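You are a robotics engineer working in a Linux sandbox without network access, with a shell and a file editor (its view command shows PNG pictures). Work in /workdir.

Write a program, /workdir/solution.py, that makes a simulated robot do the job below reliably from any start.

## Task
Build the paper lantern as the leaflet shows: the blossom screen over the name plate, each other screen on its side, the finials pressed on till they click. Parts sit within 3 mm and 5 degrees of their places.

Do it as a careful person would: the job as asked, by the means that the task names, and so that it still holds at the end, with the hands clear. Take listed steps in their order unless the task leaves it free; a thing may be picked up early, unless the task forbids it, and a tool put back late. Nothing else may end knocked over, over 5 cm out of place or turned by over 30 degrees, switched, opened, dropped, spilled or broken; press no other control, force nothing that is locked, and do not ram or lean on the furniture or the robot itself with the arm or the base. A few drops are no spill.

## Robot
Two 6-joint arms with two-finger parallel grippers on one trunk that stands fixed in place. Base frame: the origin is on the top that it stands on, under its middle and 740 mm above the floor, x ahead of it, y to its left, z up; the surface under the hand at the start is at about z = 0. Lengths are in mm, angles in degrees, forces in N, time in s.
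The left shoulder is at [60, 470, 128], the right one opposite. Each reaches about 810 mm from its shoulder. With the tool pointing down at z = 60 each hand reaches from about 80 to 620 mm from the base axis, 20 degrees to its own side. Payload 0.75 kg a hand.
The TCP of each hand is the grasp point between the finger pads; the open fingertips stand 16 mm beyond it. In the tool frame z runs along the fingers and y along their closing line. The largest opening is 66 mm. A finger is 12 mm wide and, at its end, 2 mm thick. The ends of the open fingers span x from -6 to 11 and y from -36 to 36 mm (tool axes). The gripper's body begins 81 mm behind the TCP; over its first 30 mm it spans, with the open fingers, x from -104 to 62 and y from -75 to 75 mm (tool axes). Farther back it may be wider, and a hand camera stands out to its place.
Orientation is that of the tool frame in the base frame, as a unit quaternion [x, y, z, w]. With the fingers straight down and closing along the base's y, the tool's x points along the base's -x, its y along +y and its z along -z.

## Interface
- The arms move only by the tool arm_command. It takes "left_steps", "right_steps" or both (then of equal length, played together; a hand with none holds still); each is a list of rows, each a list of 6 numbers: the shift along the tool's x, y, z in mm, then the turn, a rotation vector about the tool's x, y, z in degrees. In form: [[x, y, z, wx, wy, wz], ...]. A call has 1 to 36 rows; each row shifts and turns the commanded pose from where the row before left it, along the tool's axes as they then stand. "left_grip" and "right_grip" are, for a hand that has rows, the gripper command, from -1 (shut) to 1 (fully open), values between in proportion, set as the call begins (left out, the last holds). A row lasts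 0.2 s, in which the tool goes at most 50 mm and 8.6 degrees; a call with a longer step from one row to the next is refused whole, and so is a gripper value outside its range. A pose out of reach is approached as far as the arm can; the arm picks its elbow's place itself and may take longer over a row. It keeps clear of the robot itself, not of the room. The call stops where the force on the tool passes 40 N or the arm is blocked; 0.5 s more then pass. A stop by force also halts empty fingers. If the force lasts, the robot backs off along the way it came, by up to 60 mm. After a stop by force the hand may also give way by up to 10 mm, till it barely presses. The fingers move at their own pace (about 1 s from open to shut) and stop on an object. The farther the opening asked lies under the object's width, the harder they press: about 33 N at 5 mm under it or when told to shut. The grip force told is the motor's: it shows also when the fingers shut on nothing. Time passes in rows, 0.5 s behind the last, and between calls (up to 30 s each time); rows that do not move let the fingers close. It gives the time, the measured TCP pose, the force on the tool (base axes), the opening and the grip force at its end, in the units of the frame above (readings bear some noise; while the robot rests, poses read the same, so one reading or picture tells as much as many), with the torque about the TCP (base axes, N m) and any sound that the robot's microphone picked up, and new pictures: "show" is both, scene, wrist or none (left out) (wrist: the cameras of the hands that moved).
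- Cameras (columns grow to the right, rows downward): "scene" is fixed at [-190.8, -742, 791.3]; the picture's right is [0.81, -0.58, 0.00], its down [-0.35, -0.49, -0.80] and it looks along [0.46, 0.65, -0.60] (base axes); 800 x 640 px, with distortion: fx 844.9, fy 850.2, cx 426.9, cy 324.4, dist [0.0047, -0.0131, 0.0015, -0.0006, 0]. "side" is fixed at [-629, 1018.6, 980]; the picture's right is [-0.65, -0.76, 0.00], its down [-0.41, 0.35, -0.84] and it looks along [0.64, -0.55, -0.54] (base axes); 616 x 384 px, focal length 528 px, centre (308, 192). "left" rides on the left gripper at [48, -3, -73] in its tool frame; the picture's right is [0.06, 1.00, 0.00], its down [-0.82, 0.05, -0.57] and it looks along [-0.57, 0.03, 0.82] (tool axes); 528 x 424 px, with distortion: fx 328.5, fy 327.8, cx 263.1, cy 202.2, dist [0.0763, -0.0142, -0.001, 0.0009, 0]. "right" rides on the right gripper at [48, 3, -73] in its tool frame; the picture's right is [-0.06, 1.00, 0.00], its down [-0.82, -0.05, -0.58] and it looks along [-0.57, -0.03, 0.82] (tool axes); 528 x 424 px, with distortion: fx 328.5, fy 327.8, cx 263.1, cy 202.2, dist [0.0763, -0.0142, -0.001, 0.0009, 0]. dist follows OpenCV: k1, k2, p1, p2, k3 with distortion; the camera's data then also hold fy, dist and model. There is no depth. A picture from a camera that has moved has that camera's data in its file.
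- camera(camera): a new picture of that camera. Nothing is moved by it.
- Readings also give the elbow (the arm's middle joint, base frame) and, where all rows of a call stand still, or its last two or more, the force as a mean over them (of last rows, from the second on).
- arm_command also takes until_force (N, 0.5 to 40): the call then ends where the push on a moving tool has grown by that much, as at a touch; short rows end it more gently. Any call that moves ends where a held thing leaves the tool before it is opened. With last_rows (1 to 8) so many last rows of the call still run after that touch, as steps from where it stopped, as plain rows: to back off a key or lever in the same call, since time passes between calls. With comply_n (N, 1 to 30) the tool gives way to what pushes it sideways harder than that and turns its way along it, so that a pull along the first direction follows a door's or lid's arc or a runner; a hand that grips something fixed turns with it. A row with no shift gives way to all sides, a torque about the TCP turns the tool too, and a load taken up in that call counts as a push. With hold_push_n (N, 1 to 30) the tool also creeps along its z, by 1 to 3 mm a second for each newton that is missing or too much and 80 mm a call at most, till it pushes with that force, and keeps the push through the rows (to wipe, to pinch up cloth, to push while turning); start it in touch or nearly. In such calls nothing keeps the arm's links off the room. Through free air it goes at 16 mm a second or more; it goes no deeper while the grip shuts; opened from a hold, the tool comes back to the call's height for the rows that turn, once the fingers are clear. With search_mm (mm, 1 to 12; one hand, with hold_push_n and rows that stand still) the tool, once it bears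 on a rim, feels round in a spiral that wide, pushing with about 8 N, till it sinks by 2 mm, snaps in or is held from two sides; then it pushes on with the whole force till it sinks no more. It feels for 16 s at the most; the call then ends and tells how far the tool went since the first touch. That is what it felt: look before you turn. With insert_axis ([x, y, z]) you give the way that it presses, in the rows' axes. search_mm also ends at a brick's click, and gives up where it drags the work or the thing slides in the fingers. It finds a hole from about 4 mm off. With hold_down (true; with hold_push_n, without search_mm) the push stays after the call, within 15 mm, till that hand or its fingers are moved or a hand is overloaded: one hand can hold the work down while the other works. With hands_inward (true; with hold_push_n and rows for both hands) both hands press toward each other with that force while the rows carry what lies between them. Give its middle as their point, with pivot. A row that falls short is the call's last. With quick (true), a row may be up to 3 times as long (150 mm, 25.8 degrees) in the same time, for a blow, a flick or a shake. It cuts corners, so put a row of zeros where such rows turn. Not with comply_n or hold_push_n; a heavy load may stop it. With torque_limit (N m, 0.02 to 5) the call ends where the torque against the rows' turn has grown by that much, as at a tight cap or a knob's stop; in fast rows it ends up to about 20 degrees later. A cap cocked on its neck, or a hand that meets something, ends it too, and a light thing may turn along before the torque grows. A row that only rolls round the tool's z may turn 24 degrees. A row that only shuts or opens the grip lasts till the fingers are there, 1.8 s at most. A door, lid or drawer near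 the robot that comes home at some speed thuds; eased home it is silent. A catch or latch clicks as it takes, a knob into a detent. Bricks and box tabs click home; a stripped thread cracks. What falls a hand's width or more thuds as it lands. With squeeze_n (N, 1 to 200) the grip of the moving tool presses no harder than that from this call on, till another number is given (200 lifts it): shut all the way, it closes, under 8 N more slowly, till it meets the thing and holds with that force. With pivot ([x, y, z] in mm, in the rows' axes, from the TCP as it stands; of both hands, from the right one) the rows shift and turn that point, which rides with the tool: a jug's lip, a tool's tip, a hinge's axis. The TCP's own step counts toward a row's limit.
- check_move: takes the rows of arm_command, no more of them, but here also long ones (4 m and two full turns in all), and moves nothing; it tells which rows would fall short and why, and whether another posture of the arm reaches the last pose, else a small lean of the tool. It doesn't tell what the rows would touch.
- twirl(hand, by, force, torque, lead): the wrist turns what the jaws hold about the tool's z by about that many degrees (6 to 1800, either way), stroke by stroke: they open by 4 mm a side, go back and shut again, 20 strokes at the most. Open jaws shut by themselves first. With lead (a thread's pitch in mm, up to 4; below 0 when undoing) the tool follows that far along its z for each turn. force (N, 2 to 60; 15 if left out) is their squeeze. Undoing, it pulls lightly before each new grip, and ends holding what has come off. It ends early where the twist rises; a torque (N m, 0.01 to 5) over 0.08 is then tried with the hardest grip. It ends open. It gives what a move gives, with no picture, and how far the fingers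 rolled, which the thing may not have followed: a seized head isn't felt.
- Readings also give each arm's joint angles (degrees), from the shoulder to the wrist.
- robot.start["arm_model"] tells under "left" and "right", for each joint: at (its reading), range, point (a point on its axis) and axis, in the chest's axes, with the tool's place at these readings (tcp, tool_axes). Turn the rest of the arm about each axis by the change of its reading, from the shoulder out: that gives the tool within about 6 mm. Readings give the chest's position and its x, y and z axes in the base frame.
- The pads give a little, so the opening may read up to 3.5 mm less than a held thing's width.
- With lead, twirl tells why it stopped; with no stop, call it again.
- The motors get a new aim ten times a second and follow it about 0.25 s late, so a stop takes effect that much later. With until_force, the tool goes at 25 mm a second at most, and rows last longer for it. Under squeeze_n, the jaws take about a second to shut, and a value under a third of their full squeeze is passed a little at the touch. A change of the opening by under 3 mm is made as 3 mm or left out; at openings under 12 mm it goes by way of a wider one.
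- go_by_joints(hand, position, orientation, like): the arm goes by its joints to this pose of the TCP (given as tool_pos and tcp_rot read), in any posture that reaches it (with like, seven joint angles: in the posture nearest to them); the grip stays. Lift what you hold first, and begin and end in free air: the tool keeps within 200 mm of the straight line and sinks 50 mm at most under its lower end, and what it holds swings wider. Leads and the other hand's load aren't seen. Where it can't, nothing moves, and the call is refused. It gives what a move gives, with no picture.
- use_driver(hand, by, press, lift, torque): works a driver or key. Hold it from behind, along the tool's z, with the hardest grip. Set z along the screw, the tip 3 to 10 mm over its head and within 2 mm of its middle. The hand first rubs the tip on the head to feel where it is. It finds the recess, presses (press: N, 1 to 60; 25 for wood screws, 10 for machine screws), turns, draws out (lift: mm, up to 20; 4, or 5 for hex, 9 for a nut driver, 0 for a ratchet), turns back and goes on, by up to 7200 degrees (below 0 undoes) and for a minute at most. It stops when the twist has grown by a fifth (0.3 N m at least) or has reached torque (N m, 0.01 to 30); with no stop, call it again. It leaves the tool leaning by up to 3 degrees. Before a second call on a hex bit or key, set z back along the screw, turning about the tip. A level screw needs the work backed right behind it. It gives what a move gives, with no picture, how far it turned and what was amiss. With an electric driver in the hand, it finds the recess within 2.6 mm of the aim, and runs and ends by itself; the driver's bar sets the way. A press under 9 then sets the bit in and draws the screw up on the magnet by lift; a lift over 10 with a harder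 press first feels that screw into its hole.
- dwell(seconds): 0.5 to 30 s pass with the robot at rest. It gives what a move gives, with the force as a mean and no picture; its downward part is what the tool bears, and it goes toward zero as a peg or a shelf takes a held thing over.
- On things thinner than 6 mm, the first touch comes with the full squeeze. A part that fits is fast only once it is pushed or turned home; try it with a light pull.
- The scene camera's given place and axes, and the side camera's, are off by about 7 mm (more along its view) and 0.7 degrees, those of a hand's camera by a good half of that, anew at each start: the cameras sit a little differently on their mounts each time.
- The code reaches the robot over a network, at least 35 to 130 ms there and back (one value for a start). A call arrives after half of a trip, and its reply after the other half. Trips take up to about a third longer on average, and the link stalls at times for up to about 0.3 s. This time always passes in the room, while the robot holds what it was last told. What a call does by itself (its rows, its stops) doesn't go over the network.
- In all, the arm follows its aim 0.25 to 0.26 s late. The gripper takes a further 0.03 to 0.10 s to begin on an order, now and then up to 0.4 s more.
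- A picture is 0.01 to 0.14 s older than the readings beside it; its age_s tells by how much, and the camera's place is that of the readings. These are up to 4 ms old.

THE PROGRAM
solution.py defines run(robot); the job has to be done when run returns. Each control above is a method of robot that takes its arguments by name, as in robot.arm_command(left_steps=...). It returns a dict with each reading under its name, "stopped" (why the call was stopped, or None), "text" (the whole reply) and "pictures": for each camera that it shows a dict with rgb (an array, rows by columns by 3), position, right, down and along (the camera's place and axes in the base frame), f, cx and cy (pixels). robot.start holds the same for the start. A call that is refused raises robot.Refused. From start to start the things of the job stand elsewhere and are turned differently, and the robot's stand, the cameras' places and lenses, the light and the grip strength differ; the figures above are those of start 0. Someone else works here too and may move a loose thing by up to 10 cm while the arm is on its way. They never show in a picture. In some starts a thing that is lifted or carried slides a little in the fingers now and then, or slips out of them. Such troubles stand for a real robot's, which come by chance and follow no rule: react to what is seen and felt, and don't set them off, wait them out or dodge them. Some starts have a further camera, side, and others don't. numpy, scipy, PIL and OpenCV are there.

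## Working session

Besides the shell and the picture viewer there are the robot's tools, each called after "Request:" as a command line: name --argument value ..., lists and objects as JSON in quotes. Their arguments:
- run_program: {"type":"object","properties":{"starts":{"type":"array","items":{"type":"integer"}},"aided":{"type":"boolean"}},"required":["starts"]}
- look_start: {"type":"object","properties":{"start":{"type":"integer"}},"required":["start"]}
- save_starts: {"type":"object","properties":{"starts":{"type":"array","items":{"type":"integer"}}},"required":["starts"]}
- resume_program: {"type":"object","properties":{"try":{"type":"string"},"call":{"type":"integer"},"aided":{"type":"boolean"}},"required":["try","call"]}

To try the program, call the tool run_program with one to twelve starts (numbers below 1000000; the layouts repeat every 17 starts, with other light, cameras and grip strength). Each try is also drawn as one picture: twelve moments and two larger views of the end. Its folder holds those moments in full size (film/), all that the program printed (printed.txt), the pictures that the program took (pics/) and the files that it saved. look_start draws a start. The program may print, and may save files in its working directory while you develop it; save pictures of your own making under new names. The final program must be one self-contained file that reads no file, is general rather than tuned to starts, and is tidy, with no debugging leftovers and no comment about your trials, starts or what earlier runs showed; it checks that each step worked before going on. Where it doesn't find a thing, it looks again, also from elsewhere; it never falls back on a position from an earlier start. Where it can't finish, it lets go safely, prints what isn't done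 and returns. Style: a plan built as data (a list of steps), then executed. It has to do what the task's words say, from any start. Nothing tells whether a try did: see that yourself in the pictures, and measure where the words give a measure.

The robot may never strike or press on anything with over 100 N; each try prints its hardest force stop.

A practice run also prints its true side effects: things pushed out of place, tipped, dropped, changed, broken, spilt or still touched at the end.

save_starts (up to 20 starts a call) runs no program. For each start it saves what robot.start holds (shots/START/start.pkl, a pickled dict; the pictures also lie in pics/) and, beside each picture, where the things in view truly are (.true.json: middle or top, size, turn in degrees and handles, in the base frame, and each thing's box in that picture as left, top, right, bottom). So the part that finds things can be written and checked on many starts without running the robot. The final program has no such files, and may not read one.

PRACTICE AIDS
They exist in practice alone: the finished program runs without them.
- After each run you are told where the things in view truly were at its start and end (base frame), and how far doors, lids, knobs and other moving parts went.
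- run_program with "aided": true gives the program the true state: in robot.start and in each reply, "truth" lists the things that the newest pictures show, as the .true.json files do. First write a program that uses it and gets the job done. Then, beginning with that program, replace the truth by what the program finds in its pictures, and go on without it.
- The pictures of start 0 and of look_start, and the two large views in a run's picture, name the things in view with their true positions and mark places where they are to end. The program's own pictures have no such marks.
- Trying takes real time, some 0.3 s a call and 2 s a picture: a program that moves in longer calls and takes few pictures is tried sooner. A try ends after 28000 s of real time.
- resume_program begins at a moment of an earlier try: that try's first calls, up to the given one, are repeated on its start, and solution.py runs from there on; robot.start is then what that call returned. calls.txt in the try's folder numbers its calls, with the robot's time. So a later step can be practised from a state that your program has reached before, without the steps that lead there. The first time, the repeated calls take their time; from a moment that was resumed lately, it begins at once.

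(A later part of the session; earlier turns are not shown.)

View /workdir/tmp/a.png

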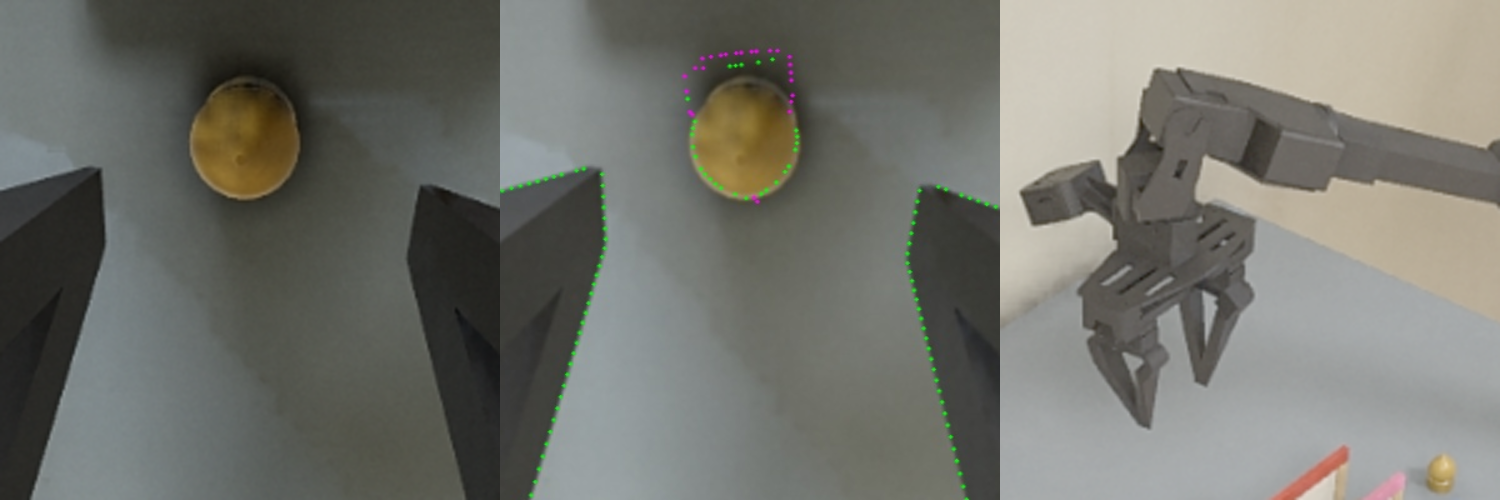

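```bash
cd /workdir && wc -l src/*.py && cat src/a_geom.py src/b_parts.py
```

```text
  168 src/a_geom.py
   88 src/b_parts.py
  345 src/c_vision.py
  268 src/d_arm.py
  114 src/e_find.py
  270 src/f_bench.py
  392 src/g_build.py
   63 src/h_plan.py
 1708 total
import itertools
from collections import namedtuple

import cv2
import numpy as np
from scipy.optimize import lsq_linear
from scipy.spatial import ConvexHull
from scipy.spatial.distance import cdist
from scipy.spatial.transform import Rotation

# ---------------------------------------------------------------- poses (4 x 4, mm)

X, Y, Z = np.eye(3)
FINGERS_DOWN = np.diag([-1.0, 1.0, -1.0])


def pose(place=(0, 0, 0), axes=None):
    T = np.eye(4)
    T[:3, 3] = place
    if axes is not None:
        T[:3, :3] = axes
    return T


def shift(x=0.0, y=0.0, z=0.0):
    return pose((x, y, z))


def turn(axis, degrees):
    return pose(axes=cv2.Rodrigues(np.radians(degrees) * np.asarray(axis, float))[0])


def square_up(place, x, y, z):
    """A pose from axes that are only nearly at right angles."""
    return pose(place, Rotation.from_matrix(np.transpose([x, y, z])).as_matrix())


def inverse(T):
    return pose(-T[:3, :3].T @ T[:3, 3], T[:3, :3].T)


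def apply(T, points):
    return np.asarray(points, float) @ T[:3, :3].T + T[:3, 3]


def step_pose(step):
    """The pose made by a shift (mm) and a rotation vector (degrees)."""
    return pose(step[:3], cv2.Rodrigues(np.radians(np.asarray(step[3:], float)))[0])


def step_between(A, B):
    """The step, in A's axes, that leads from A to B."""
    D = inverse(A) @ B
    return np.r_[D[:3, 3], np.degrees(Rotation.from_matrix(D[:3, :3]).as_rotvec())]


def up(T, height):
    return shift(z=height) @ T


def heading(T):
    return np.degrees(np.arctan2(T[1, 0], T[0, 0]))


def lean(T):
    return np.degrees(np.arccos(np.clip(T[2, 2], -1, 1)))


def wrap(degrees, period=360):
    return (degrees + period / 2) % period - period / 2


def length(v):
    return float(np.linalg.norm(v))


def unit(v):
    return np.asarray(v, float) / length(v)


# ---------------------------------------------------------------- shapes

def tone(rgb):
    """Log brightness and two log colour ratios: their steps do not depend on light or colour cast."""
    r, g, b = np.moveaxis(np.log(np.asarray(rgb, np.float32) + 6), -1, 0)
    return np.stack([(r + g + b) / 3, r - g, b - g], -1)


TONE_AGAINST_TABLE = {
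    "table": (0, 0, 0), "black": (-1.0, 0.07, -0.05), "white": (0.45, 0.09, -0.11),
    "walnut": (-0.45, 0.44, -0.38), "pine": (0.17, 0.23, -0.40), "gold": (-0.15, 0.32, -0.95),
    "pink": (0.1, 0.68, 0.2), "green": (-0.45, -0.5, -0.62), "red": (-0.6, 1.1, -0.32), "blue": (-0.3, -0.33, 0.43),
}
MATERIALS = list(TONE_AGAINST_TABLE)
TONES = np.array(list(TONE_AGAINST_TABLE.values()), np.float32)


class Solid:
    """A convex piece of one material."""

    def __init__(self, points, material, traced=True):
        self.hull = ConvexHull(np.asarray(points, float))
        self.corners = self.hull.points[self.hull.vertices]
        self.planes = np.unique(np.round(self.hull.equations, 5) + 0.0, axis=0)
        self.material = MATERIALS.index(material)
        self.traced = traced

    def distance(self, points):
        """How far points lie outside, at the least; below zero inside."""
        return (points @ self.planes[:, :3].T + self.planes[:, 3]).max(1)

    def edge_samples(self, spacing):
        """Rows of point, tangent, the two faces' normals, length stood for, a rank for thinning and material."""
        hull = self.hull
        for face, others in enumerate(hull.neighbors):
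            for k, other in enumerate(others):
                n1, n2 = hull.equations[face, :3], hull.equations[other, :3]
                if other < face or n1 @ n2 > 0.9999:
                    continue
                a, b = hull.points[np.delete(hull.simplices[face], k)]
                size = length(b - a)
                count = int(size / spacing + 0.77) or 1
                for i in range(count):
                    point, rank = a + (b - a) * (i + 0.5) / count, (0.618034 * (i + face)) % 1
                    yield np.r_[point, (b - a) / size, n1, n2, size / count, rank, self.material]


class Shape:
    """A union of solids, with points along the edges that a camera can see."""

    def __init__(self, solids):
        self.solids = solids
        kept = []
        for solid in (s for s in solids if s.traced):
            rows = np.array(list(solid.edge_samples(1.5)))
            points, across = rows[:, :3], 0.1 * (rows[:, 6:9] - rows[:, 9:12])
            for other in solids:
                if other is not solid and other.material == solid.material:
                    rows[np.minimum(other.distance(points + across), other.distance(points - across)) < 0, 12] = 0
            kept.append(rows[rows[:, 12] > 0])
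        self.edges = np.vstack(kept) if kept else np.zeros((0, 15))
        self.corners = np.vstack([s.corners for s in solids])
        self.middle = (self.corners.min(0) + self.corners.max(0)) / 2


def box(xs, ys, zs, material, traced=True):
    return Solid(list(itertools.product(xs, ys, zs)), material, traced)


def about(middle, size):
    return middle - size / 2, middle + size / 2


def slab(xs, ys, zs, holes, material):
    """A box with upright rectangular holes (x range, y range), as a list of boxes."""
    cuts = sorted({*xs, *(x for hole in holes for x in hole[0])})
    boxes = []
    for x0, x1 in zip(cuts, cuts[1:]):
        gaps = sorted(y for hx, hy in holes if hx[0] < (x0 + x1) / 2 < hx[1] for y in hy)
        stops = [ys[0], *gaps, ys[1]]
        boxes += [box((x0, x1), (y0, y1), zs, material) for y0, y1 in zip(stops[::2], stops[1::2]) if y1 > y0]
    return boxes


def turned(profile, material, traced=True, sides=20):
    """A convex solid of revolution about z from (radius, height) pairs."""
    angles = np.arange(sides) * 2 * np.pi / sides
    return Solid([(r * np.cos(a), r * np.sin(a), z) for r, z in profile for a in angles], material, traced)


# ---------------------------------------------------------------- the kit; each part's origin is under its middle

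CORNERS = [(62, 62), (-62, 62), (-62, -62), (62, -62)]
BASE_TOP, TENON, POST_BODY, POST_TOP = 33.3, 15.0, 126.0, 149.0
SCREEN_WIDTH, SCREEN_HEIGHT, SCREEN_FRAME, SCREEN_RAIL = 113.0, 107.8, 12.0, 22.0
CROWN_TOP, CROWN_BAR, FINIAL_BALL = 12.0, 64.6, 16.2
RACK_HOLES = [shift(x, y, 6) for x in (-30, 30) for y in (-27.5, 27.5)]
RACK_SLOTS = [shift(x, 0, 5) @ turn(Z, 90) for x in (-75, -25, 25, 75)]


def ball(radius, height, latitudes):
    return [(radius * np.cos(a), height + radius * np.sin(a)) for a in np.radians(latitudes)]


def square_holes(middles, size):
    return [(about(x, size), about(y, size)) for x, y in middles]


def screen_shape(colour):
    outer, thick, top = SCREEN_WIDTH / 2, about(0, 6), SCREEN_HEIGHT
    inner, under = outer - SCREEN_FRAME, top - SCREEN_FRAME
    return Shape([
        box((-outer, outer), thick, (under, top), colour),
        box((-outer, -inner), thick, (SCREEN_RAIL, under), "pine"),
        box((inner, outer), thick, (SCREEN_RAIL, under), "pine"),
        Solid([*itertools.product((2 - outer, outer - 2), (-1, 1), [0]),
               *itertools.product((-outer, outer), thick, (2, SCREEN_RAIL))], "pine"),
        box((-inner, inner), about(0, 1), (SCREEN_RAIL, under), "white", traced=False),
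    ])


def finger_shape(side):
    """A finger's wedge, from the inner face of its pad; only the crisp edges near its tip are traced."""
    tip = itertools.product((-2.6, 7.4), (0, 1.7 * side), [16])
    root = itertools.product((-22.7, 18.7), (5.7 * side, 26.7 * side), [-40])
    shape = Shape([Solid([*tip, *root], "black")])
    normals = shape.edges[:, 6:12].reshape(-1, 2, 3)
    rounded = ((normals @ X).max(1) > 0.8) & ((normals @ Y * -side).max(1) > 0.8)
    shape.edges = shape.edges[(shape.edges[:, 2] > -25) & ~rounded]
    return shape


GROOVE = (5, 10), about(0, 6.8)
SCREENS = ("blue", "red", "pink", "green")
SHAPES = {
    "base": Shape([
        *slab((-88, 88), (-88, 88), (0, BASE_TOP), square_holes(CORNERS, 12.5), "walnut"),
        box((-30, 30), (-85.4, -73.2), (BASE_TOP - 1, BASE_TOP + 0.3), "gold"),
        turned([(23.8, BASE_TOP), (23.8, BASE_TOP + 10.9)], "gold"),
        turned([(10, BASE_TOP), (10, BASE_TOP + 30), (18, BASE_TOP + 45)], "white", traced=False),
        turned(ball(19, 89, range(-40, 90, 25)), "white", traced=False),
    ]),
    "post": Shape([
        *slab((-10, 10), (-10, 10), (TENON, POST_BODY), [GROOVE, GROOVE[::-1]], "walnut"),
        Solid([*itertools.product((-4, 4), (-4, 4), [0]), *itertools.product((-6, 6), (-6, 6), (3, TENON))], "pine"),
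        turned([(4, POST_BODY), (4, POST_TOP - 3), (2, POST_TOP)], "pine"),
    ]),
    "post rack": Shape([box((-52, 52), (-55, 55), (0, 21.5), "pine")]),
    "screen rack": Shape(slab((-90, 90), (-68, 68), (0, 25),
                              [(about(slot[0, 3], 8.3), about(0, 116.3)) for slot in RACK_SLOTS], "pine")),
    "crown": Shape(slab((-79, 79), (-79, 79), (0, CROWN_TOP),
                        square_holes(CORNERS, 9.8) + square_holes([(0, 0)], 100.4), "walnut")),
    "finial": Shape([
        turned([(11, 0), (11, 9), (9.4, 11)], "gold"),
        turned(ball(11.4, FINIAL_BALL, (-36, -14, 6, 28, 52)) + [(2, 28.5)], "gold"),
        turned([(2, 28), (0.8, 32)], "gold", sides=8),
    ]),
    "trunk": Shape([turned([(45, 0), (45, 45), (25, 110)], "table", traced=False)]),
    **{colour: screen_shape(colour) for colour in SCREENS},
}

UPRIGHT = np.eye(4)
RESTS = {                               # how each thing can lie on a level top
    "base": [UPRIGHT], "screen rack": [UPRIGHT], "post rack": [UPRIGHT], "crown": [shift(z=10)],
    "finial": [UPRIGHT, shift(-14, 0, 11.3) @ turn(Y, 90)],
    "post": [shift(-70, 0, 10) @ turn(Y, 90)],
    **dict.fromkeys(SCREENS, [shift(0, 54, 3) @ turn(X, 90)]),
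}

# What shows how a thing is turned: lines whose tone differs, in a given way, from that on either side of them.
Mark = namedtuple("Mark", "start end aside tone")
MARKS = {
    "base": [Mark((x, -79, BASE_TOP), (2.5 * x, -79, BASE_TOP), 12 * Y, (0.45, -0.2, -0.85)) for x in (-10, 10)],
    "post": [Mark(start, end, 6.7 * aside, -X) for out, aside in ((X, Y), (Y, X)) for start, end in (
        (6.5 * out + POST_BODY * Z, 8.5 * out + POST_BODY * Z), (10 * out + 50 * Z, 10 * out + 120 * Z))],
}
```

```bash
cd /workdir && cat src/c_vision.py
```

```text
# ---------------------------------------------------------------- what is known of the room

class Node:
    """A frame that hangs on another one (or on the table), perhaps with a shape."""

    def __init__(self, name, index, shape):
        self.name, self.shape = name, shape
        self.span = slice(6 * index, 6 * index + 6)
        self.parent, self.local, self.found = None, np.eye(4), True

    @property
    def pose(self):
        return self.local if self.parent is None else self.parent.pose @ self.local

    @property
    def place(self):
        return self.pose[:3, 3]

    @property
    def middle(self):
        return apply(self.pose, self.shape.middle)

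    @property
    def known(self):
        return all(node.found for node in self.line())

    def line(self):
        return [self] + (self.parent.line() if self.parent else [])


class World:
    """A tree of frames with the joint uncertainty of their local poses (mm and degrees)."""

    def __init__(self):
        self.nodes, self.doubt = [], np.zeros((0, 0))

    def add(self, name, parent, local, spread, shape=None):
        node = Node(name, len(self.nodes), shape)
        self.nodes.append(node)
        self.doubt = np.pad(self.doubt, (0, 6))
        self.hang(node, parent, local, spread)
        return node

    def shown(self):
        """The nodes that pictures can be expected to show, with their numbers."""
        return [(number, node) for number, node in enumerate(self.nodes) if node.shape and node.known]

    def hang(self, node, parent, local, spread=0.0):
        node.parent, node.local = parent, local
        self.doubt[node.span, :] = self.doubt[:, node.span] = 0
        self.loosen(node, spread)

    def loosen(self, node, spread, frame=np.eye(4)):
        """Add to a node's uncertainty; spread is given in a frame that rides on the node."""
        R = frame[:3, :3]
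        root = np.block([[R, np.radians(np.cross(frame[:3, 3], R.T).T)], [0 * R, R]]) * spread
        self.doubt[node.span, node.span] += root @ root.T

    def slide(self, node, spread):
        """Add uncertainty that is given in the room's axes, about the node's middle."""
        self.loosen(node, spread, pose(node.shape.middle, node.pose[:3, :3].T))

    def spin(self, node, T):
        """Turn a node about its own origin, its uncertainty with it."""
        R = np.kron(np.eye(2), T[:3, :3])
        node.local = node.local @ T
        self.doubt[node.span, :] = R.T @ self.doubt[node.span, :]
        self.doubt[:, node.span] = self.doubt[:, node.span] @ R

    def fade(self, node, rest, keep):
        """Let a node's pose decay towards rest, and its uncertainty with it."""
        node.local = rest @ step_pose(keep * step_between(rest, node.local))
        self.doubt[node.span, :] *= keep
        self.doubt[:, node.span] *= keep

    def sensitivity(self, node, seen_from, points, directions):
        """How points of node move along directions, as seen from another node, with every local pose."""
        J = np.zeros((len(points), len(self.doubt)))
        for sign, chain in ((1, node.line()), (-1, seen_from.line() if seen_from else [])):
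            for link in chain:
                T = link.pose
                moment = np.radians(np.cross(points - T[:3, 3], directions))
                J[:, link.span] += sign * np.hstack([directions @ T[:3, :3], moment @ T[:3, :3]])
        return J

    def tie(self, node, seen_from, point, directions, spread):
        """Take in that a point of node lies where it is now thought to, to within spread along directions."""
        J = self.sensitivity(node, seen_from, np.tile(point, (len(directions), 1)), directions)
        shared = self.doubt @ J.T
        self.doubt = self.doubt - shared @ np.linalg.solve(J @ shared + spread ** 2 * np.eye(len(J)), shared.T)

    def save(self):
        return [(n.parent, n.local, n.found) for n in self.nodes], self.doubt.copy()

    def restore(self, saved):
        for node, state in zip(self.nodes, saved[0]):
            node.parent, node.local, node.found = state
        self.doubt = saved[1].copy()


# ---------------------------------------------------------------- pictures

class View:
    """A picture and the node of the camera that took it."""

    def __init__(self, picture, camera):
        self.camera = camera
        self.rgb = cv2.GaussianBlur(np.asarray(picture["rgb"], np.float32), (0, 0), 0.6)
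        self.focal = np.array([picture["f"], picture.get("fy", picture["f"])], float)
        self.centre = np.array([picture["cx"], picture["cy"]], float)
        self.dist = np.asarray(picture.get("dist", np.zeros(5)), float)
        self.size = np.array(self.rgb.shape[1::-1])

    def pixels(self, flat):
        """Pixels of points given as x / z, y / z in the camera's axes."""
        k1, k2, p1, p2, k3 = self.dist
        x, y = np.moveaxis(np.clip(flat, -1.4, 1.4), -1, 0)
        r2 = x * x + y * y
        gain = 1 + r2 * (k1 + r2 * (k2 + r2 * k3))
        bent = [x * gain + 2 * p1 * x * y + p2 * (r2 + 2 * x * x), y * gain + p1 * (r2 + 2 * y * y) + 2 * p2 * x * y]
        return np.stack(bent, -1) * self.focal + self.centre

    def rays(self, pixels):
        """The directions, in the room's axes, in which these pixels look."""
        flat = (pixels - self.centre) / self.focal
        for _ in range(4):
            flat = flat + (pixels - self.pixels(flat)) / self.focal
        return np.c_[flat, np.ones(len(flat))] @ self.camera.pose[:3, :3].T

    def flatten(self, points):
        seen = apply(inverse(self.camera.pose), points)
        return seen[..., :2] / np.maximum(seen[..., 2:], 1e-3), seen[..., 2]

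    def inside(self, pixels, margin=3):
        return ((pixels > margin) & (pixels < self.size - 1 - margin)).all(-1)

    def shaded(self, pixels):
        """Whether the robot's own black parts fill the picture at these pixels."""
        u, v = np.round(pixels).astype(int).T
        tones = tone(self.rgb[v, u])
        return (tones[:, 0] < 4.45) & (np.abs(tones[:, 1:]).max(1) < 0.2)

    def read(self, pixels):
        u, v = np.moveaxis(pixels.astype(np.float32), -1, 0)
        return cv2.remap(self.rgb, u, v, cv2.INTER_CUBIC, borderMode=cv2.BORDER_REPLICATE)


Hits = namedtuple("Hits", "depth normal material")


def cast(world, camera, flat):
    """What the camera's rays meet first."""
    C = camera.pose
    rays = np.c_[flat, np.ones(len(flat))]
    depth = C[2, 3] / np.maximum(-rays @ C[2, :3], 1e-3)
    hits = Hits(depth, np.tile(Z, (len(flat), 1)), np.zeros(len(flat), int))
    for _, node in world.shown():
        T = node.pose
        to_camera = inverse(C) @ T
        eye = inverse(to_camera)[:3, 3]
        for solid in node.shape.solids:
            corners = apply(to_camera, solid.corners)
            if corners[:, 2].max() < 1:
                continue
            which = np.arange(len(flat))
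            if corners[:, 2].min() > 1:
                outline = corners[:, :2] / corners[:, 2:]
                low, high = outline.min(0), outline.max(0)
                which = which[(flat[:, 0] > low[0]) & (flat[:, 0] < high[0])
                              & (flat[:, 1] > low[1]) & (flat[:, 1] < high[1])]
            if not len(which):
                continue
            normals = solid.planes[:, :3]
            rate = rays[which] @ (to_camera[:3, :3] @ normals.T) + 1e-12
            reach = -(normals @ eye + solid.planes[:, 3]) / rate
            entries = np.where(rate < 0, reach, -np.inf)
            entry = entries.max(1)
            met = (entry < np.where(rate > 0, reach, np.inf).min(1)) & (entry > 0) & (entry < depth[which])
            which = which[met]
            depth[which] = entry[met]
            hits.normal[which] = normals[entries[met].argmax(1)] @ T[:3, :3].T
            hits.material[which] = solid.material
    return hits


Edges = namedtuple("Edges", "owner point pixel normal step J")
EDGE_SPACING = 4.0      # pixels between the points at which an edge is looked for
EDGE_NOISE = 1.4        # pixels; wider than one point's scatter, as neighbours share their errors


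def expected_edges(world, view):
    """Points of the edges that the view should show, with the colour step across each."""
    C = view.camera.pose
    focal = view.focal.mean()
    found = []
    for number, node in world.shown():
        T, rows = node.pose, node.shape.edges
        sight = apply(inverse(T), C[:3, 3]) - rows[:, :3]
        front1, front2 = (sight * rows[:, 6:9]).sum(1) > 0, (sight * rows[:, 9:12]).sum(1) > 0
        sharp = (rows[:, 6:9] * rows[:, 9:12]).sum(1) < 0.5
        rows = rows[(front1 != front2) | (front1 & sharp)]
        points = apply(T, rows[:, :3])
        flat, depth = view.flatten(points)
        along = view.flatten(points + 0.1 * rows[:, 3:6] @ T[:3, :3].T)[0] - flat
        rate = np.linalg.norm(along, axis=1) + 1e-12
        keep = (depth > 10) & view.inside(view.pixels(flat), 5)
        keep &= rows[:, 13] < 10 * rate * focal * rows[:, 12] / EDGE_SPACING
        across = np.c_[-along[:, 1], along[:, 0]] / rate[:, None]
        found.append(np.c_[np.full(len(rows), number), points, flat, depth, across][keep])
    found = np.vstack(found)
    found = found[cast(world, view.camera, found[:, 4:6]).depth > found[:, 6] - 0.4]
    probes = found[:, 4:6] + np.array([-2.6, -0.25, 0.25, 2.6])[:, None, None] * found[:, 7:9] / focal
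    hits = cast(world, view.camera, probes.reshape(-1, 2))
    normal, material = hits.normal.reshape(4, -1, 3), hits.material.reshape(4, -1)
    depth = hits.depth.reshape(4, -1)
    alike = (material[:-1] == material[1:]) & ((normal[:-1] * normal[1:]).sum(2) > [[0.3], [0.9], [0.3]])
    keep = alike[0] & alike[2] & (~alike[1] | (np.abs(depth[1] - depth[2]) > 8))
    look = TONES[material] + np.multiply.outer(0.45 * normal[..., 2], X)
    owner, points, flat, depth, across = np.split(found[keep], [1, 4, 6, 7], axis=1)
    owner = owner[:, 0].astype(int)
    pixel = view.pixels(flat)
    normal = (view.pixels(flat + 1e-4 * across) - pixel) / 1e-4
    gain = np.linalg.norm(normal, axis=1, keepdims=True)
    pull = (np.c_[across, -(across * flat).sum(1)] * gain / depth) @ C[:3, :3].T
    J = np.zeros((len(owner), len(world.doubt)))
    for number in np.unique(owner):
        mine = owner == number
        J[mine] = world.sensitivity(world.nodes[number], view.camera, points[mine], pull[mine])
    return Edges(owner, points, pixel, normal / gain, (look[3] - look[0])[keep], J)


def find_edges(view, edges, reach, most=5):
    """For each expected point: the offsets (pixels) of the picture's edges across it, and how well they suit."""
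    if not len(edges.owner):
        return np.zeros((0, most)), np.zeros((0, most))
    half = int(max(reach.max(), most)) + 3
    offsets = np.arange(-half, half + 0.1, 0.5)
    line = edges.pixel[:, None] + offsets[:, None] * edges.normal[:, None]
    side = 1.5 * edges.normal[:, None, ::-1] * [1, -1]
    strips = [view.read(line + k * side) for k in (-1, 0, 1)]
    strip = np.maximum(sum(strips) / 3, 0)
    slope = np.linalg.norm(strip[:, 6:-4] - strip[:, 4:-6], axis=2)
    sideways = np.linalg.norm(strips[2] - strips[0], axis=2)[:, 5:-5] / 3
    tones = tone(strip)
    seen = (tones[:, 10:] + tones[:, 9:-1] - tones[:, 1:-9] - tones[:, :-10]) / 2
    miss = seen - edges.step[:, None]
    deeper = np.abs(seen[..., 0]) * (seen[..., 0] * edges.step[:, :1] > 0)
    light = 0.5 + 0.3 * np.abs(edges.step[:, :1]) + 0.6 * deeper
    colour = 0.12 + 0.35 * np.linalg.norm(edges.step[:, 1:], axis=1, keepdims=True) + 0.2 * deeper
    suits = np.exp(-0.5 * ((miss[..., 0] / light) ** 2 + (miss[..., 1:] ** 2).sum(2) / colour ** 2))
    grain = 1.2 + 2 * np.percentile(slope, 30)
    score = (0.06 + 0.94 * suits) * (1 - np.exp(-(slope / grain / 1.5) ** 2)) / (1 + (1.5 * sideways / (slope + 0.1)) ** 4)
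    offsets = offsets[5:-5]
    left, right = np.roll(slope, 1, 1), np.roll(slope, -1, 1)
    peak = (slope > left) & (slope >= right) & (np.abs(offsets) < reach[:, None]) & view.inside(line[:, 5:-5])
    peak[:, [0, -1]] = False
    exact = offsets + 0.25 * (left - right) / np.minimum(left + right - 2 * slope, -1e-6)
    best = np.argsort(-score * peak, 1)[:, :most]
    return np.take_along_axis(exact * peak, best, 1), np.take_along_axis(score * peak, best, 1)


def settle(A, offsets, scores, state, doubt, rounds):
    """Pull the state to the edges while the tolerance contracts; gives state, uncertainty and merit."""
    for _ in range(rounds):
        tolerance = (0.45 + ((A @ doubt) * A).sum(1))[:, None]
        miss = offsets - (A @ state)[:, None]
        share = scores * np.exp(-0.5 * miss ** 2 / tolerance)
        share /= share.sum(1, keepdims=True) + 0.1
        weight = share.sum(1) / (EDGE_NOISE ** 2 + 2 * tolerance[:, 0] - 0.9)
        aim = (share * offsets).sum(1) / (share.sum(1) + 1e-12)
        after = np.linalg.inv(np.eye(len(state)) + (A.T * weight) @ A)
        state = after @ (A.T @ (weight * aim))
        doubt = 0.5 * (doubt + after)
    miss = offsets - (A @ state)[:, None]
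    merit = np.log(0.1 + (scores * np.exp(-0.5 * miss ** 2)).sum(1)).sum() / 4 - 0.5 * state @ state
    return state, after, merit


def likely_states(A, offsets, scores, count):
    """A few states to start from, found by breeding those that bring many edges near to the picture's."""
    dice = np.random.default_rng(0)
    some = dice.permutation(len(A))[:400]
    A, offsets, scores = A[some], offsets[some].astype(np.float32), scores[some].astype(np.float32)
    values, vectors = np.linalg.eigh(A.T @ A / len(A))
    sizes, ways = np.sqrt(values[values > 0.5]), vectors.T[values > 0.5]
    broods = dice.normal(size=(1, 600, len(ways)))
    for tolerance in (5, 4, 3, 2.5, 2):
        miss = offsets - (broods @ ways @ A.T).astype(np.float32)[..., None]
        merits = np.log(0.1 + (scores * np.exp(-0.5 * (miss / tolerance) ** 2)).sum(3)).sum(2) - 2 * (broods ** 2).sum(2)
        best = broods[0, np.argsort(-merits[0])[:count]] if len(broods) == 1 else broods[range(count), merits.argmax(1)]
        broods = best[:, None] + dice.normal(size=(count, 50, len(ways))) * np.minimum(0.6 * tolerance / sizes, 0.4)
        broods[:, 0] = best
    return best @ ways


def fit(world, views, passes=3, starts=4):
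    """Update the world from pictures."""
    values, vectors = np.linalg.eigh(world.doubt)
    root = vectors[:, values > 1e-7] * np.sqrt(values[values > 1e-7])
    before = [node.local for node in world.nodes]
    state, doubt = np.zeros(root.shape[1]), np.eye(root.shape[1])
    for turn_number in range(passes):
        parts = []
        for view in views:
            edges = expected_edges(world, view)
            A = edges.J @ root
            reach = np.clip(3 + 3 * np.sqrt(((A @ doubt) * A).sum(1)), 4, 45)
            parts.append((A, *find_edges(view, edges, reach)))
        A, offsets, scores = (np.concatenate(column) for column in zip(*parts))
        offsets = offsets + (A @ state)[:, None]
        tries = [(state, doubt), (state, doubt / 16)]
        if turn_number == 0 and len(A):
            near = np.linalg.inv(np.eye(len(state)) + A.T @ A / len(A) / 2)
            tries += [(start, near) for start in likely_states(A, offsets, scores, starts)]
        state, after, _ = max((settle(A, offsets, scores, *start, 14) for start in tries), key=lambda t: t[2])
        doubt = 0.98 * after + 0.02 * doubt
        change = root @ state
        for node, local in zip(world.nodes, before):
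            node.local = local @ step_pose(change[node.span])
    world.doubt = root @ after @ root.T


class Support(namedtuple("Support", "expected share")):
    """How many edge points of a thing the pictures should show, and what share of them they do."""

    @property
    def evidence(self):
        return self.expected * (2 * self.share - 1)


def support(world, views):
    """The Support that the views give to each node."""
    owners, met = [], []
    for view in views:
        edges = expected_edges(world, view)
        offsets, scores = find_edges(view, edges, np.full(len(edges.owner), 4.0))
        found = ((np.abs(offsets) < 1.2) & (scores > 0.15)).any(1)
        counts = found | ~view.shaded(edges.pixel)
        owners.append(edges.owner[counts])
        met.append(found[counts])
    owners, met = np.concatenate(owners), np.concatenate(met)
    return {node: Support(int((owners == n).sum()), met[owners == n].sum() / max((owners == n).sum(), 1))
            for n, node in enumerate(world.nodes)}
```

```bash
cd /workdir && cat src/d_arm.py src/e_find.py
```

```text
# ---------------------------------------------------------------- an arm

JOINT_ERROR = (1.5, 1.2, 1.2, 3.0, 1.8, 3.5)        # how far a joint may truly be from its reading
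HAND_SLACK = np.array([0.7, 0.7, 0.7, 0.3, 0.3, 0.3])  # what changes with posture, about the wrist
MOUNT_ERROR = (3.0, 3.0, 3.5, 0.45, 0.45, 0.45)
MOST_SWING, LEAST_BEND = 75.5, 28.0                 # the waist clears the body, the elbow stays bent
READY = np.array([45.0, 0, 90, 0, 90, 0])
FIXED = np.zeros(6)
OPEN, WRIST, LINK_RADIUS, FOOT_RADIUS = 66.0, 200.0, 55.0, 95.0
HOUSING = np.array([*itertools.product(np.linspace(-104, 62, 9), np.linspace(-75, 75, 8), (-81, -111)),
                    *itertools.product((38, 58), (-12, 0, 12), [-66])])
MOST_ROWS = 36


class Trouble(Exception):
    """A step did not go as meant."""


def lens_pose(picture):
    return square_up(picture["position"], picture["right"], picture["down"], picture["along"])


class Arm:
    """One arm, its true pose kept in the world's tree, and its ways of moving."""

    def __init__(self, robot, world, side):
        self.robot, self.world, self.side = robot, world, side
        start = robot.start
        model = start["arm_model"][side]
        self.used = [k for k, axis in enumerate(model["axis"]) if any(axis)]
        self.limits = np.array(model["range"], float)[self.used].T + [[3], [-3]]
        self.limits[1, 0], self.limits[0, 2] = MOST_SWING, LEAST_BEND
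        chest = square_up(start["chest position"], *start["chest axes"])
        self.shoulder = apply(chest, model["point"][1])
        self.links, self.joints, before = [], [], np.eye(4)
        for k, error in zip(self.used, JOINT_ERROR):
            z = unit(model["axis"][k])
            x = unit(np.cross(z, np.eye(3)[np.abs(z).argmin()]))
            frame = chest @ square_up(model["point"][k], x, np.cross(z, x), z)
            self.links.append(inverse(before) @ frame @ turn(Z, -model["at"][k]))
            parent = self.joints[-1] if self.joints else None
            self.joints.append(world.add("joint", parent, self.links[-1], (0, 0, 0, 0, 0, error)))
            before = frame
        self.links.append(inverse(before) @ chest @ square_up(model["tcp"], *model["tool_axes"]))
        self.hand = world.add("hand", self.joints[-1], self.links[-1], FIXED)
        self.slacken(1)
        self.fingers = [world.add("finger", self.hand, np.eye(4), FIXED, finger_shape(s)) for s in (1, -1)]
        self.angles, self.bias, self.heard = np.zeros(6), np.zeros(6), ""
        self.load = self.partner = None
        self.aim = np.array(model["at"])[self.used]
        mount = inverse(self.tool(self.aim, true=False)) @ lens_pose(start["pictures"][side])
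        self.camera = world.add("camera", self.hand, mount, MOUNT_ERROR)
        self.note(start)
        world.tie(self.hand, None, self.hand.place, np.eye(3), 6)
        self.reach = length(self.frames([0, 0, LEAST_BEND, 0, 0, 0])[4][:3, 3] - self.shoulder)
        self.aim = self.nearest(pose(self.hand.place, FINGERS_DOWN), true=False)

    # ---- kinematics

    def frames(self, angles, true=True):
        """The joints' frames and the tool's: where they truly are, or where they are read to be."""
        T, frames = np.eye(4), []
        for link, joint, angle, now in zip(self.links, self.joints, angles, self.angles):
            T = T @ (joint.local @ turn(Z, angle - now) if true else link @ turn(Z, angle))
            frames.append(T)
        return frames + [T @ (self.hand.local if true else self.links[-1])]

    def tool(self, angles, true=True):
        return self.frames(angles, true)[-1]

    @property
    def tip(self):
        """The point that counts: the foot of what the hand holds, else the grasp point."""
        return pose(self.load.local[:3, 3]) if self.load else np.eye(4)

    def nearest(self, target, seed=None, true=True):
        """The joint angles that put the tip where target would, the tool leaning as little as the limits ask."""
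        tip = self.tip if true else np.eye(4)
        angles = np.array(self.angles if seed is None else seed, float)
        low, high = self.limits[:, :5] if true else np.full((2, 5), np.inf) * [[-1], [1]]
        weight, stride, last = np.array([1, 1, 1, 0.2, 0.2, 0.2]), 20.0, np.zeros(5)
        for _ in range(60):
            *joints, T = self.frames(angles, true)
            T = T @ tip
            axes, points = np.array([F[:3, 2] for F in joints]), np.array([F[:3, 3] for F in joints])
            J = np.hstack([np.radians(np.cross(axes, T[:3, 3] - points)) @ T[:3, :3], axes @ T[:3, :3]]).T
            room = np.c_[np.clip([low - angles[:5], high - angles[:5]], -stride, stride), [-360, 360]]
            room[1] = np.maximum(room[1], room[0] + 1e-6)
            change = lsq_linear(weight[:, None] * J, weight * step_between(T, target @ tip), room, method="bvls").x
            angles = np.r_[angles[:5] + change[:5], wrap(angles[5] + change[5])]
            if length(change) < 0.02:
                break
            stride, last = stride * (0.6 if change[:5] @ last < 0 else 1), change[:5]
        return np.clip(angles, *self.limits) if true else angles

    def strain(self, target):
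        """By how many degrees the tool has to lean away from target to get to its place."""
        if length(apply(target, -WRIST * Z) - self.shoulder) > self.reach + 50:
            return np.inf
        miss = step_between(self.tool(self.nearest(target, READY)) @ self.tip, target @ self.tip)
        return length(miss[3:]) if length(miss[:3]) < 2 else np.inf

    def within_reach(self, target, seed=None):
        angles = self.nearest(target, seed)
        if length(((self.tool(angles) - target) @ self.tip)[:3, 3]) > 2:
            raise Trouble(f"the {self.side} arm cannot reach {np.round(target[:3, 3])}")
        return angles

    def bearing(self, place):
        return np.degrees(np.arctan2(*(place - self.shoulder)[1::-1]))

    # ---- readings

    def note(self, reply):
        def value(name):
            return reply[f"{self.side}_{name}"]

        reading = pose(value("tool_pos"), Rotation.from_quat(value("tcp_rot")).as_matrix())
        angles = self.nearest(reading, np.array(value("joint angles"))[self.used], true=False)
        change, self.angles = angles - self.angles, angles
        for joint, degrees in zip(self.joints, change):
            joint.local = joint.local @ turn(Z, degrees)
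        keep = 0.99 * np.exp(-length(change) / 25)
        self.world.fade(self.hand, self.links[-1], keep)
        self.slacken(np.sqrt(1 - keep ** 2))
        self.gap, self.force = value("finger_gap"), np.array(value("ft_force"))
        self.heard += str(reply.get("heard") or "")
        for finger, side in zip(self.fingers, (1, -1)):
            finger.local = shift(y=side * self.gap / 2)

    def slacken(self, scale):
        self.world.loosen(self.hand, scale * HAND_SLACK, shift(z=-WRIST))

    def view(self):
        reply = self.robot.camera(camera=self.side)
        self.heard += str(reply.get("heard") or "")
        return View(reply["pictures"][self.side], self.camera)

    def body(self, gap):
        """Points that outline the hand, in the tool's axes."""
        finger = np.array([(x * (5 + 0.28 * back) + 2.4 - 0.08 * back, gap / 2 + y * (1.7 + 0.45 * back), 16 - back)
                           for x in (-1, 0, 1) for y in (0.2, 1) for back in range(0, 57, 8)])
        return np.vstack([finger, finger * [1, -1, 1], HOUSING])

    def outline(self):
        held = [apply(self.load.local, self.load.shape.edges[::7, :3])] if self.load else []
        return np.vstack([self.body(self.gap), *held])

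    def bulk(self, angles):
        """Points along the middles of the links, and points that outline the hand and its load."""
        *joints, T = self.frames(angles)
        spine = [F[:3, 3] for F in (joints[1], joints[2], joints[4])] + [apply(T, (0, 0, -120))]
        return np.vstack([np.linspace(a, b, 8) for a, b in zip(spine, spine[1:])]), apply(T, self.outline())

    def balls(self, angles):
        """Middles and radii of balls that cover the arm."""
        links, hand = self.bulk(angles)
        return np.vstack([links, hand]), np.r_[np.full(len(links), LINK_RADIUS), np.full(len(hand), 5)]

    # ---- moves

    def droop(self, angles):
        """By how much each joint rests short of its aim: what weight does, and what friction adds either way."""
        T = self.tool(angles)
        reach = length((T[:3, 3] - WRIST * T[:3, 2] - self.shoulder)[:2])
        weight = np.array([0, 0.46 - 0.0029 * reach, 0.38, 0, -0.87, 0])
        return weight, np.array([0.13, 0.0014 * reach, 0.3, 0.12, 0.18, 0.12])

    def forget_aim(self):
        self.aim, self.bias = self.angles + self.droop(self.angles)[0], np.zeros(6)

    def play(self, aims, gap=None, **options):
        """Send one row for each set of joint aims; raises Trouble if the arm is stopped or falls short."""
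        if gap is not None:
            options[f"{self.side}_grip"] = float(np.clip(2 * gap / OPEN - 1, -1, 1))
        for first in range(0, len(aims), MOST_ROWS):
            chunk = aims[first:first + MOST_ROWS]
            poses = [self.tool(angles, true=False) for angles in (self.aim, *chunk)]
            options[f"{self.side}_steps"] = [step_between(A, B).tolist() for A, B in zip(poses, poses[1:])]
            reply = self.robot.arm_command(**options)
            self.note(reply)
            self.partner.note(reply)
            self.aim = chunk[-1]
            if reply["stopped"] or f"{self.side} hand out of reach" in reply["text"]:
                self.forget_aim()
                raise Trouble(f"the {self.side} arm did not get through: {reply['stopped'] or 'out of reach'}")

    def rows_to(self, start, end, pace):
        """Joint aims from start to end, no more than pace mm a row."""
        count = 1
        while True:
            aims = np.linspace(start, end, count + 1)
            poses = [self.tool(angles, true=False) for angles in aims]
            steps = np.array([step_between(A, B) for A, B in zip(poses, poses[1:])]).reshape(-1, 2, 3)
            excess = (np.linalg.norm(steps, axis=2) / [pace, 7.5]).max()
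            if excess <= 1:
                return list(aims[1:])
            count = int(np.ceil(count * excess))

    def line(self, start, target, spacing=30):
        """Joint angles along the straight way from the pose at start to target."""
        T = self.tool(start)
        step = step_between(T, target)
        count = int(max(length(step[:3]) / spacing, length(step[3:]) / 7)) + 1
        way = [start]
        for k in range(1, count + 1):
            way.append(self.within_reach(T @ step_pose(step * k / count), way[-1]))
        return way[1:]

    def follow(self, way, pace, **options):
        aims = [self.aim]
        for angles in way:
            aims += self.rows_to(aims[-1], np.clip(angles, *(self.limits + [[-1.2], [1.2]])), pace)
        self.play(aims[1:] + aims[-1:], **options)

    def route(self, target, height):
        """Three runs of joint angles: up till the hand and its load are above height, across, down to target."""
        points = self.outline()

        def raised(T):
            return up(T, max(0, height - apply(T, points)[:, 2].min()))

        end = self.within_reach(target, READY)
        *rise, top = self.line(self.angles, raised(self.hand.pose))
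        *fall, over = self.line(end, raised(self.tool(end)))
        count = int((np.abs(over - top) / [5, 5, 5, 12, 12, 15]).max()) + 2
        across = [self.nearest(raised(self.tool(angles)), angles) for angles in np.linspace(top, over, count)]
        return rise, across, [*fall[::-1], end]

    def travel(self, way, gap=None):
        self.follow([angles + self.droop(angles)[0] for angles in way], 35, gap=gap)
        weight, friction = self.droop(self.angles)
        self.bias = np.zeros(6)
        if np.any(np.abs(self.aim - self.angles - weight) > friction + 1.5):
            self.forget_aim()

    def ease(self, target, pace=4, free=True, **options):
        """Go straight and slowly to target, leading each joint by its friction; in free air, learn its bias."""
        way = self.line(self.angles, target, 10)
        weight, friction = self.droop(way[-1])
        start = before = self.angles
        lead = np.clip(self.aim - start - weight - self.bias, -friction, friction)
        aims = []
        for angles in way:
            lead = np.clip(lead + (angles - before) / 0.1 * friction, -friction, friction)
            aims.append(angles + weight + self.bias + lead)
            before = angles
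        self.follow(aims, pace, **options)
        if free:
            lag = self.aim - self.angles - weight
            slid = (self.angles - start) * np.sign(lead) > 0.15
            seen = np.where(slid, lag - lead, np.clip(self.bias, lag - friction, lag + friction))
            self.bias = np.clip(self.bias + 0.6 * (seen - self.bias), -2, 2)

    def drag(self, way):
        """Shift the hand along way against friction, aiming ahead of it by what it lags; then take the pull off."""
        goal, aim = self.hand.place + way, self.tool(self.aim)
        for _ in range(5):
            rest = (goal - self.hand.place) * [1, 1, 0]
            if length(rest) > 3:
                aim = pose(rest * min(1, 25 / length(rest))) @ aim
                self.follow(self.line(self.aim, aim, 10), 3)
        self.ease(self.hand.pose, free=False)

    def set_gap(self, gap, **options):
        self.play([self.aim] * 6, gap, **options)


# ---------------------------------------------------------------- finding things by their colours

TABLE, HIDDEN = MATERIALS.index("table"), MATERIALS.index("black")
WORKSPACE = np.array([(-40, -480), (600, 480)])         # corners of the part of the table that is searched
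SIGHT = 520.0                                           # things farther off are too small to be told for sure
RAILS = [MATERIALS.index(colour) for colour in SCREENS]

AGREEMENT = np.where(np.eye(len(MATERIALS)), 1, -0.4)   # of the material seen (row) with the one expected (column)
AGREEMENT[np.ix_(RAILS, RAILS)] = 1                     # the screens may stand in any order
AGREEMENT[MATERIALS.index("walnut"), MATERIALS.index("pine")] = 0.3     # pine in the shade
AGREEMENT[TABLE], AGREEMENT[HIDDEN] = -1, 0


def materials_in(view):
    """The material that each pixel looks like; the robot's black parts count as HIDDEN."""
    tones = tone(view.rgb)
    plain = (np.abs(tones[..., 1:]).max(2) < 0.2) & (tones[..., 0] > np.median(tones[..., 0]) - 0.3)
    tones -= np.median(tones[plain] if plain.any() else tones[0], 0)
    return np.square((tones[..., None, :] - TONES) * np.float32([0.2, 1, 1])).sum(3).argmin(2)


def unexplained(world, view):
    """The materials in a picture, HIDDEN where a known thing accounts for them."""
    labels = materials_in(view)
    covers = np.zeros((len(MATERIALS), *labels.shape), np.uint8)
    for _, node in world.shown():
        for solid in node.shape.solids:
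            flat, depth = view.flatten(apply(node.pose, solid.corners))
            if depth.min() > 10:
                outline = cv2.convexHull(np.round(view.pixels(flat)).astype(np.int32))
                cv2.fillConvexPoly(covers[solid.material], outline, 1)
                cv2.polylines(covers[solid.material], [outline], True, 1, 5)
    covers[TABLE] = 0
    return np.where(np.take_along_axis(covers, labels[None], 0)[0], HIDDEN, labels)


def template(world, thing, dice, count=200):
    """Points just inside the edges of a thing and of what stands on it, in its axes, and their materials."""
    points, materials = [], []
    for node in world.nodes:
        if thing in node.line():
            rows = node.shape.edges
            points.append(apply(inverse(thing.pose) @ node.pose, rows[:, :3] - 0.6 * (rows[:, 6:9] + rows[:, 9:12])))
            materials.append(rows[:, 14].astype(int))
    chosen = dice.integers(sum(map(len, points)), size=count)
    return np.vstack(points)[chosen], np.concatenate(materials)[chosen]


def labels_at(view, labels, points):
    """The material seen in the direction of each point."""
    flat, depth = view.flatten(points)
    pixels = view.pixels(flat)
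    u, v = np.moveaxis(np.clip(np.round(pixels), 0, view.size - 1).astype(int), -1, 0)
    return np.where(view.inside(pixels, 0) & (depth > 10), labels[v, u], HIDDEN)


def ground(world, places):
    """The height of the table, or of the base or rack that covers it, at these places."""
    heights = np.zeros(len(places))
    for _, node in world.shown():
        if node.name in ("base", "post rack", "screen rack"):
            corner = node.shape.corners.max(0)[:2]
            covered = (np.abs((places - node.place[:2]) @ node.pose[:2, :2]) < corner).all(1)
            heights[covered] = node.shape.solids[0].corners[:, 2].max()
    return heights


def best_match(world, view, labels, points, materials, dice):
    """How well (up to 1) a template, resting as given, suits the picture's colours at best, and its pose then."""
    def placed(guesses):
        x, y, yaw = guesses.T[:, :, None]
        cos, sin = np.cos(yaw), np.sin(yaw)
        return np.stack([x + cos * points[:, 0] - sin * points[:, 1], y + sin * points[:, 0] + cos * points[:, 1],
                         ground(world, guesses[:, :2])[:, None] + points[:, 2]], -1)

    main = np.bincount(materials).argmax()
    pixels = np.argwhere(labels == main)[:, ::-1]
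    rays, eye = view.rays(pixels), view.camera.place
    spots = eye[:2] + rays[:, :2] * eye[2] / np.maximum(-rays[:, 2:], 1e-3)
    near = np.hypot(np.linalg.norm(spots - eye[:2], axis=1), eye[2]) < SIGHT
    rays = rays[near & ((spots > WORKSPACE[0]) & (spots < WORKSPACE[1])).all(1)]
    if len(rays) < 30:
        return -1.0, None
    rays, anchors = dice.choice(rays, 3000), dice.choice(points[materials == main], 3000)
    yaw = dice.uniform(0, 2 * np.pi, 3000)
    drop = eye[2] - anchors[:, 2] - dice.choice([0, 0, BASE_TOP], 3000)
    lever = (anchors[:, 0] + 1j * anchors[:, 1]) * np.exp(1j * yaw)
    guesses = np.c_[eye[:2] - rays[:, :2] * (drop / rays[:, 2])[:, None] - np.c_[lever.real, lever.imag], yaw]
    size = np.linalg.norm(points[:, :2], axis=1).max()
    for share in (0.15, 0.1, 0.06, 0.04, 0.02, 0.0):
        scores = AGREEMENT[labels_at(view, labels, placed(guesses)), materials].mean(1)
        best = guesses[np.argsort(-scores)[:40]]
        guesses = np.vstack([best, np.repeat(best, 15, 0) + dice.normal(0, share, (600, 3)) * [size, size, 1.3]])
    place = np.r_[best[0, :2], ground(world, best[:1, :2])]
    return scores.max() * (length(place - eye) < SIGHT), pose(place) @ turn(Z, np.degrees(best[0, 2]))


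def quarter_votes(world, view, thing):
    """How much the picture speaks for thing's marks being where they would be after 0 to 3 quarter turns."""
    marks = MARKS[thing.name]
    lines = [[np.linspace(mark.start, mark.end, 8) + side * mark.aside for side in (-1, 0, 1)] for mark in marks]
    points = np.array([apply(thing.pose @ turn(Z, 90 * quarter), lines) for quarter in range(4)])
    flat, depth = view.flatten(points.reshape(-1, 3))
    pixels = view.pixels(flat)
    clear = view.inside(pixels) & (depth > 10) & (cast(world, view.camera, flat).depth > depth - 1.5)
    pixels, clear = pixels.reshape(4, len(marks), 3, 8, 2), clear.reshape(4, len(marks), 3, 8).all(2)
    clear &= np.linalg.norm(pixels[:, :, 0] - pixels[:, :, 2], axis=-1) > 8
    votes = np.zeros(4)
    for quarter, k in np.argwhere(clear.sum(2) > 3):
        left, middle, right = tone(np.maximum(view.read(pixels[quarter, k]), 0))[:, clear[quarter, k]] @ marks[k].tone
        votes[quarter] += np.clip(np.median(middle - np.maximum(left, right)), 0, 0.6) - 0.15
    return votes
```

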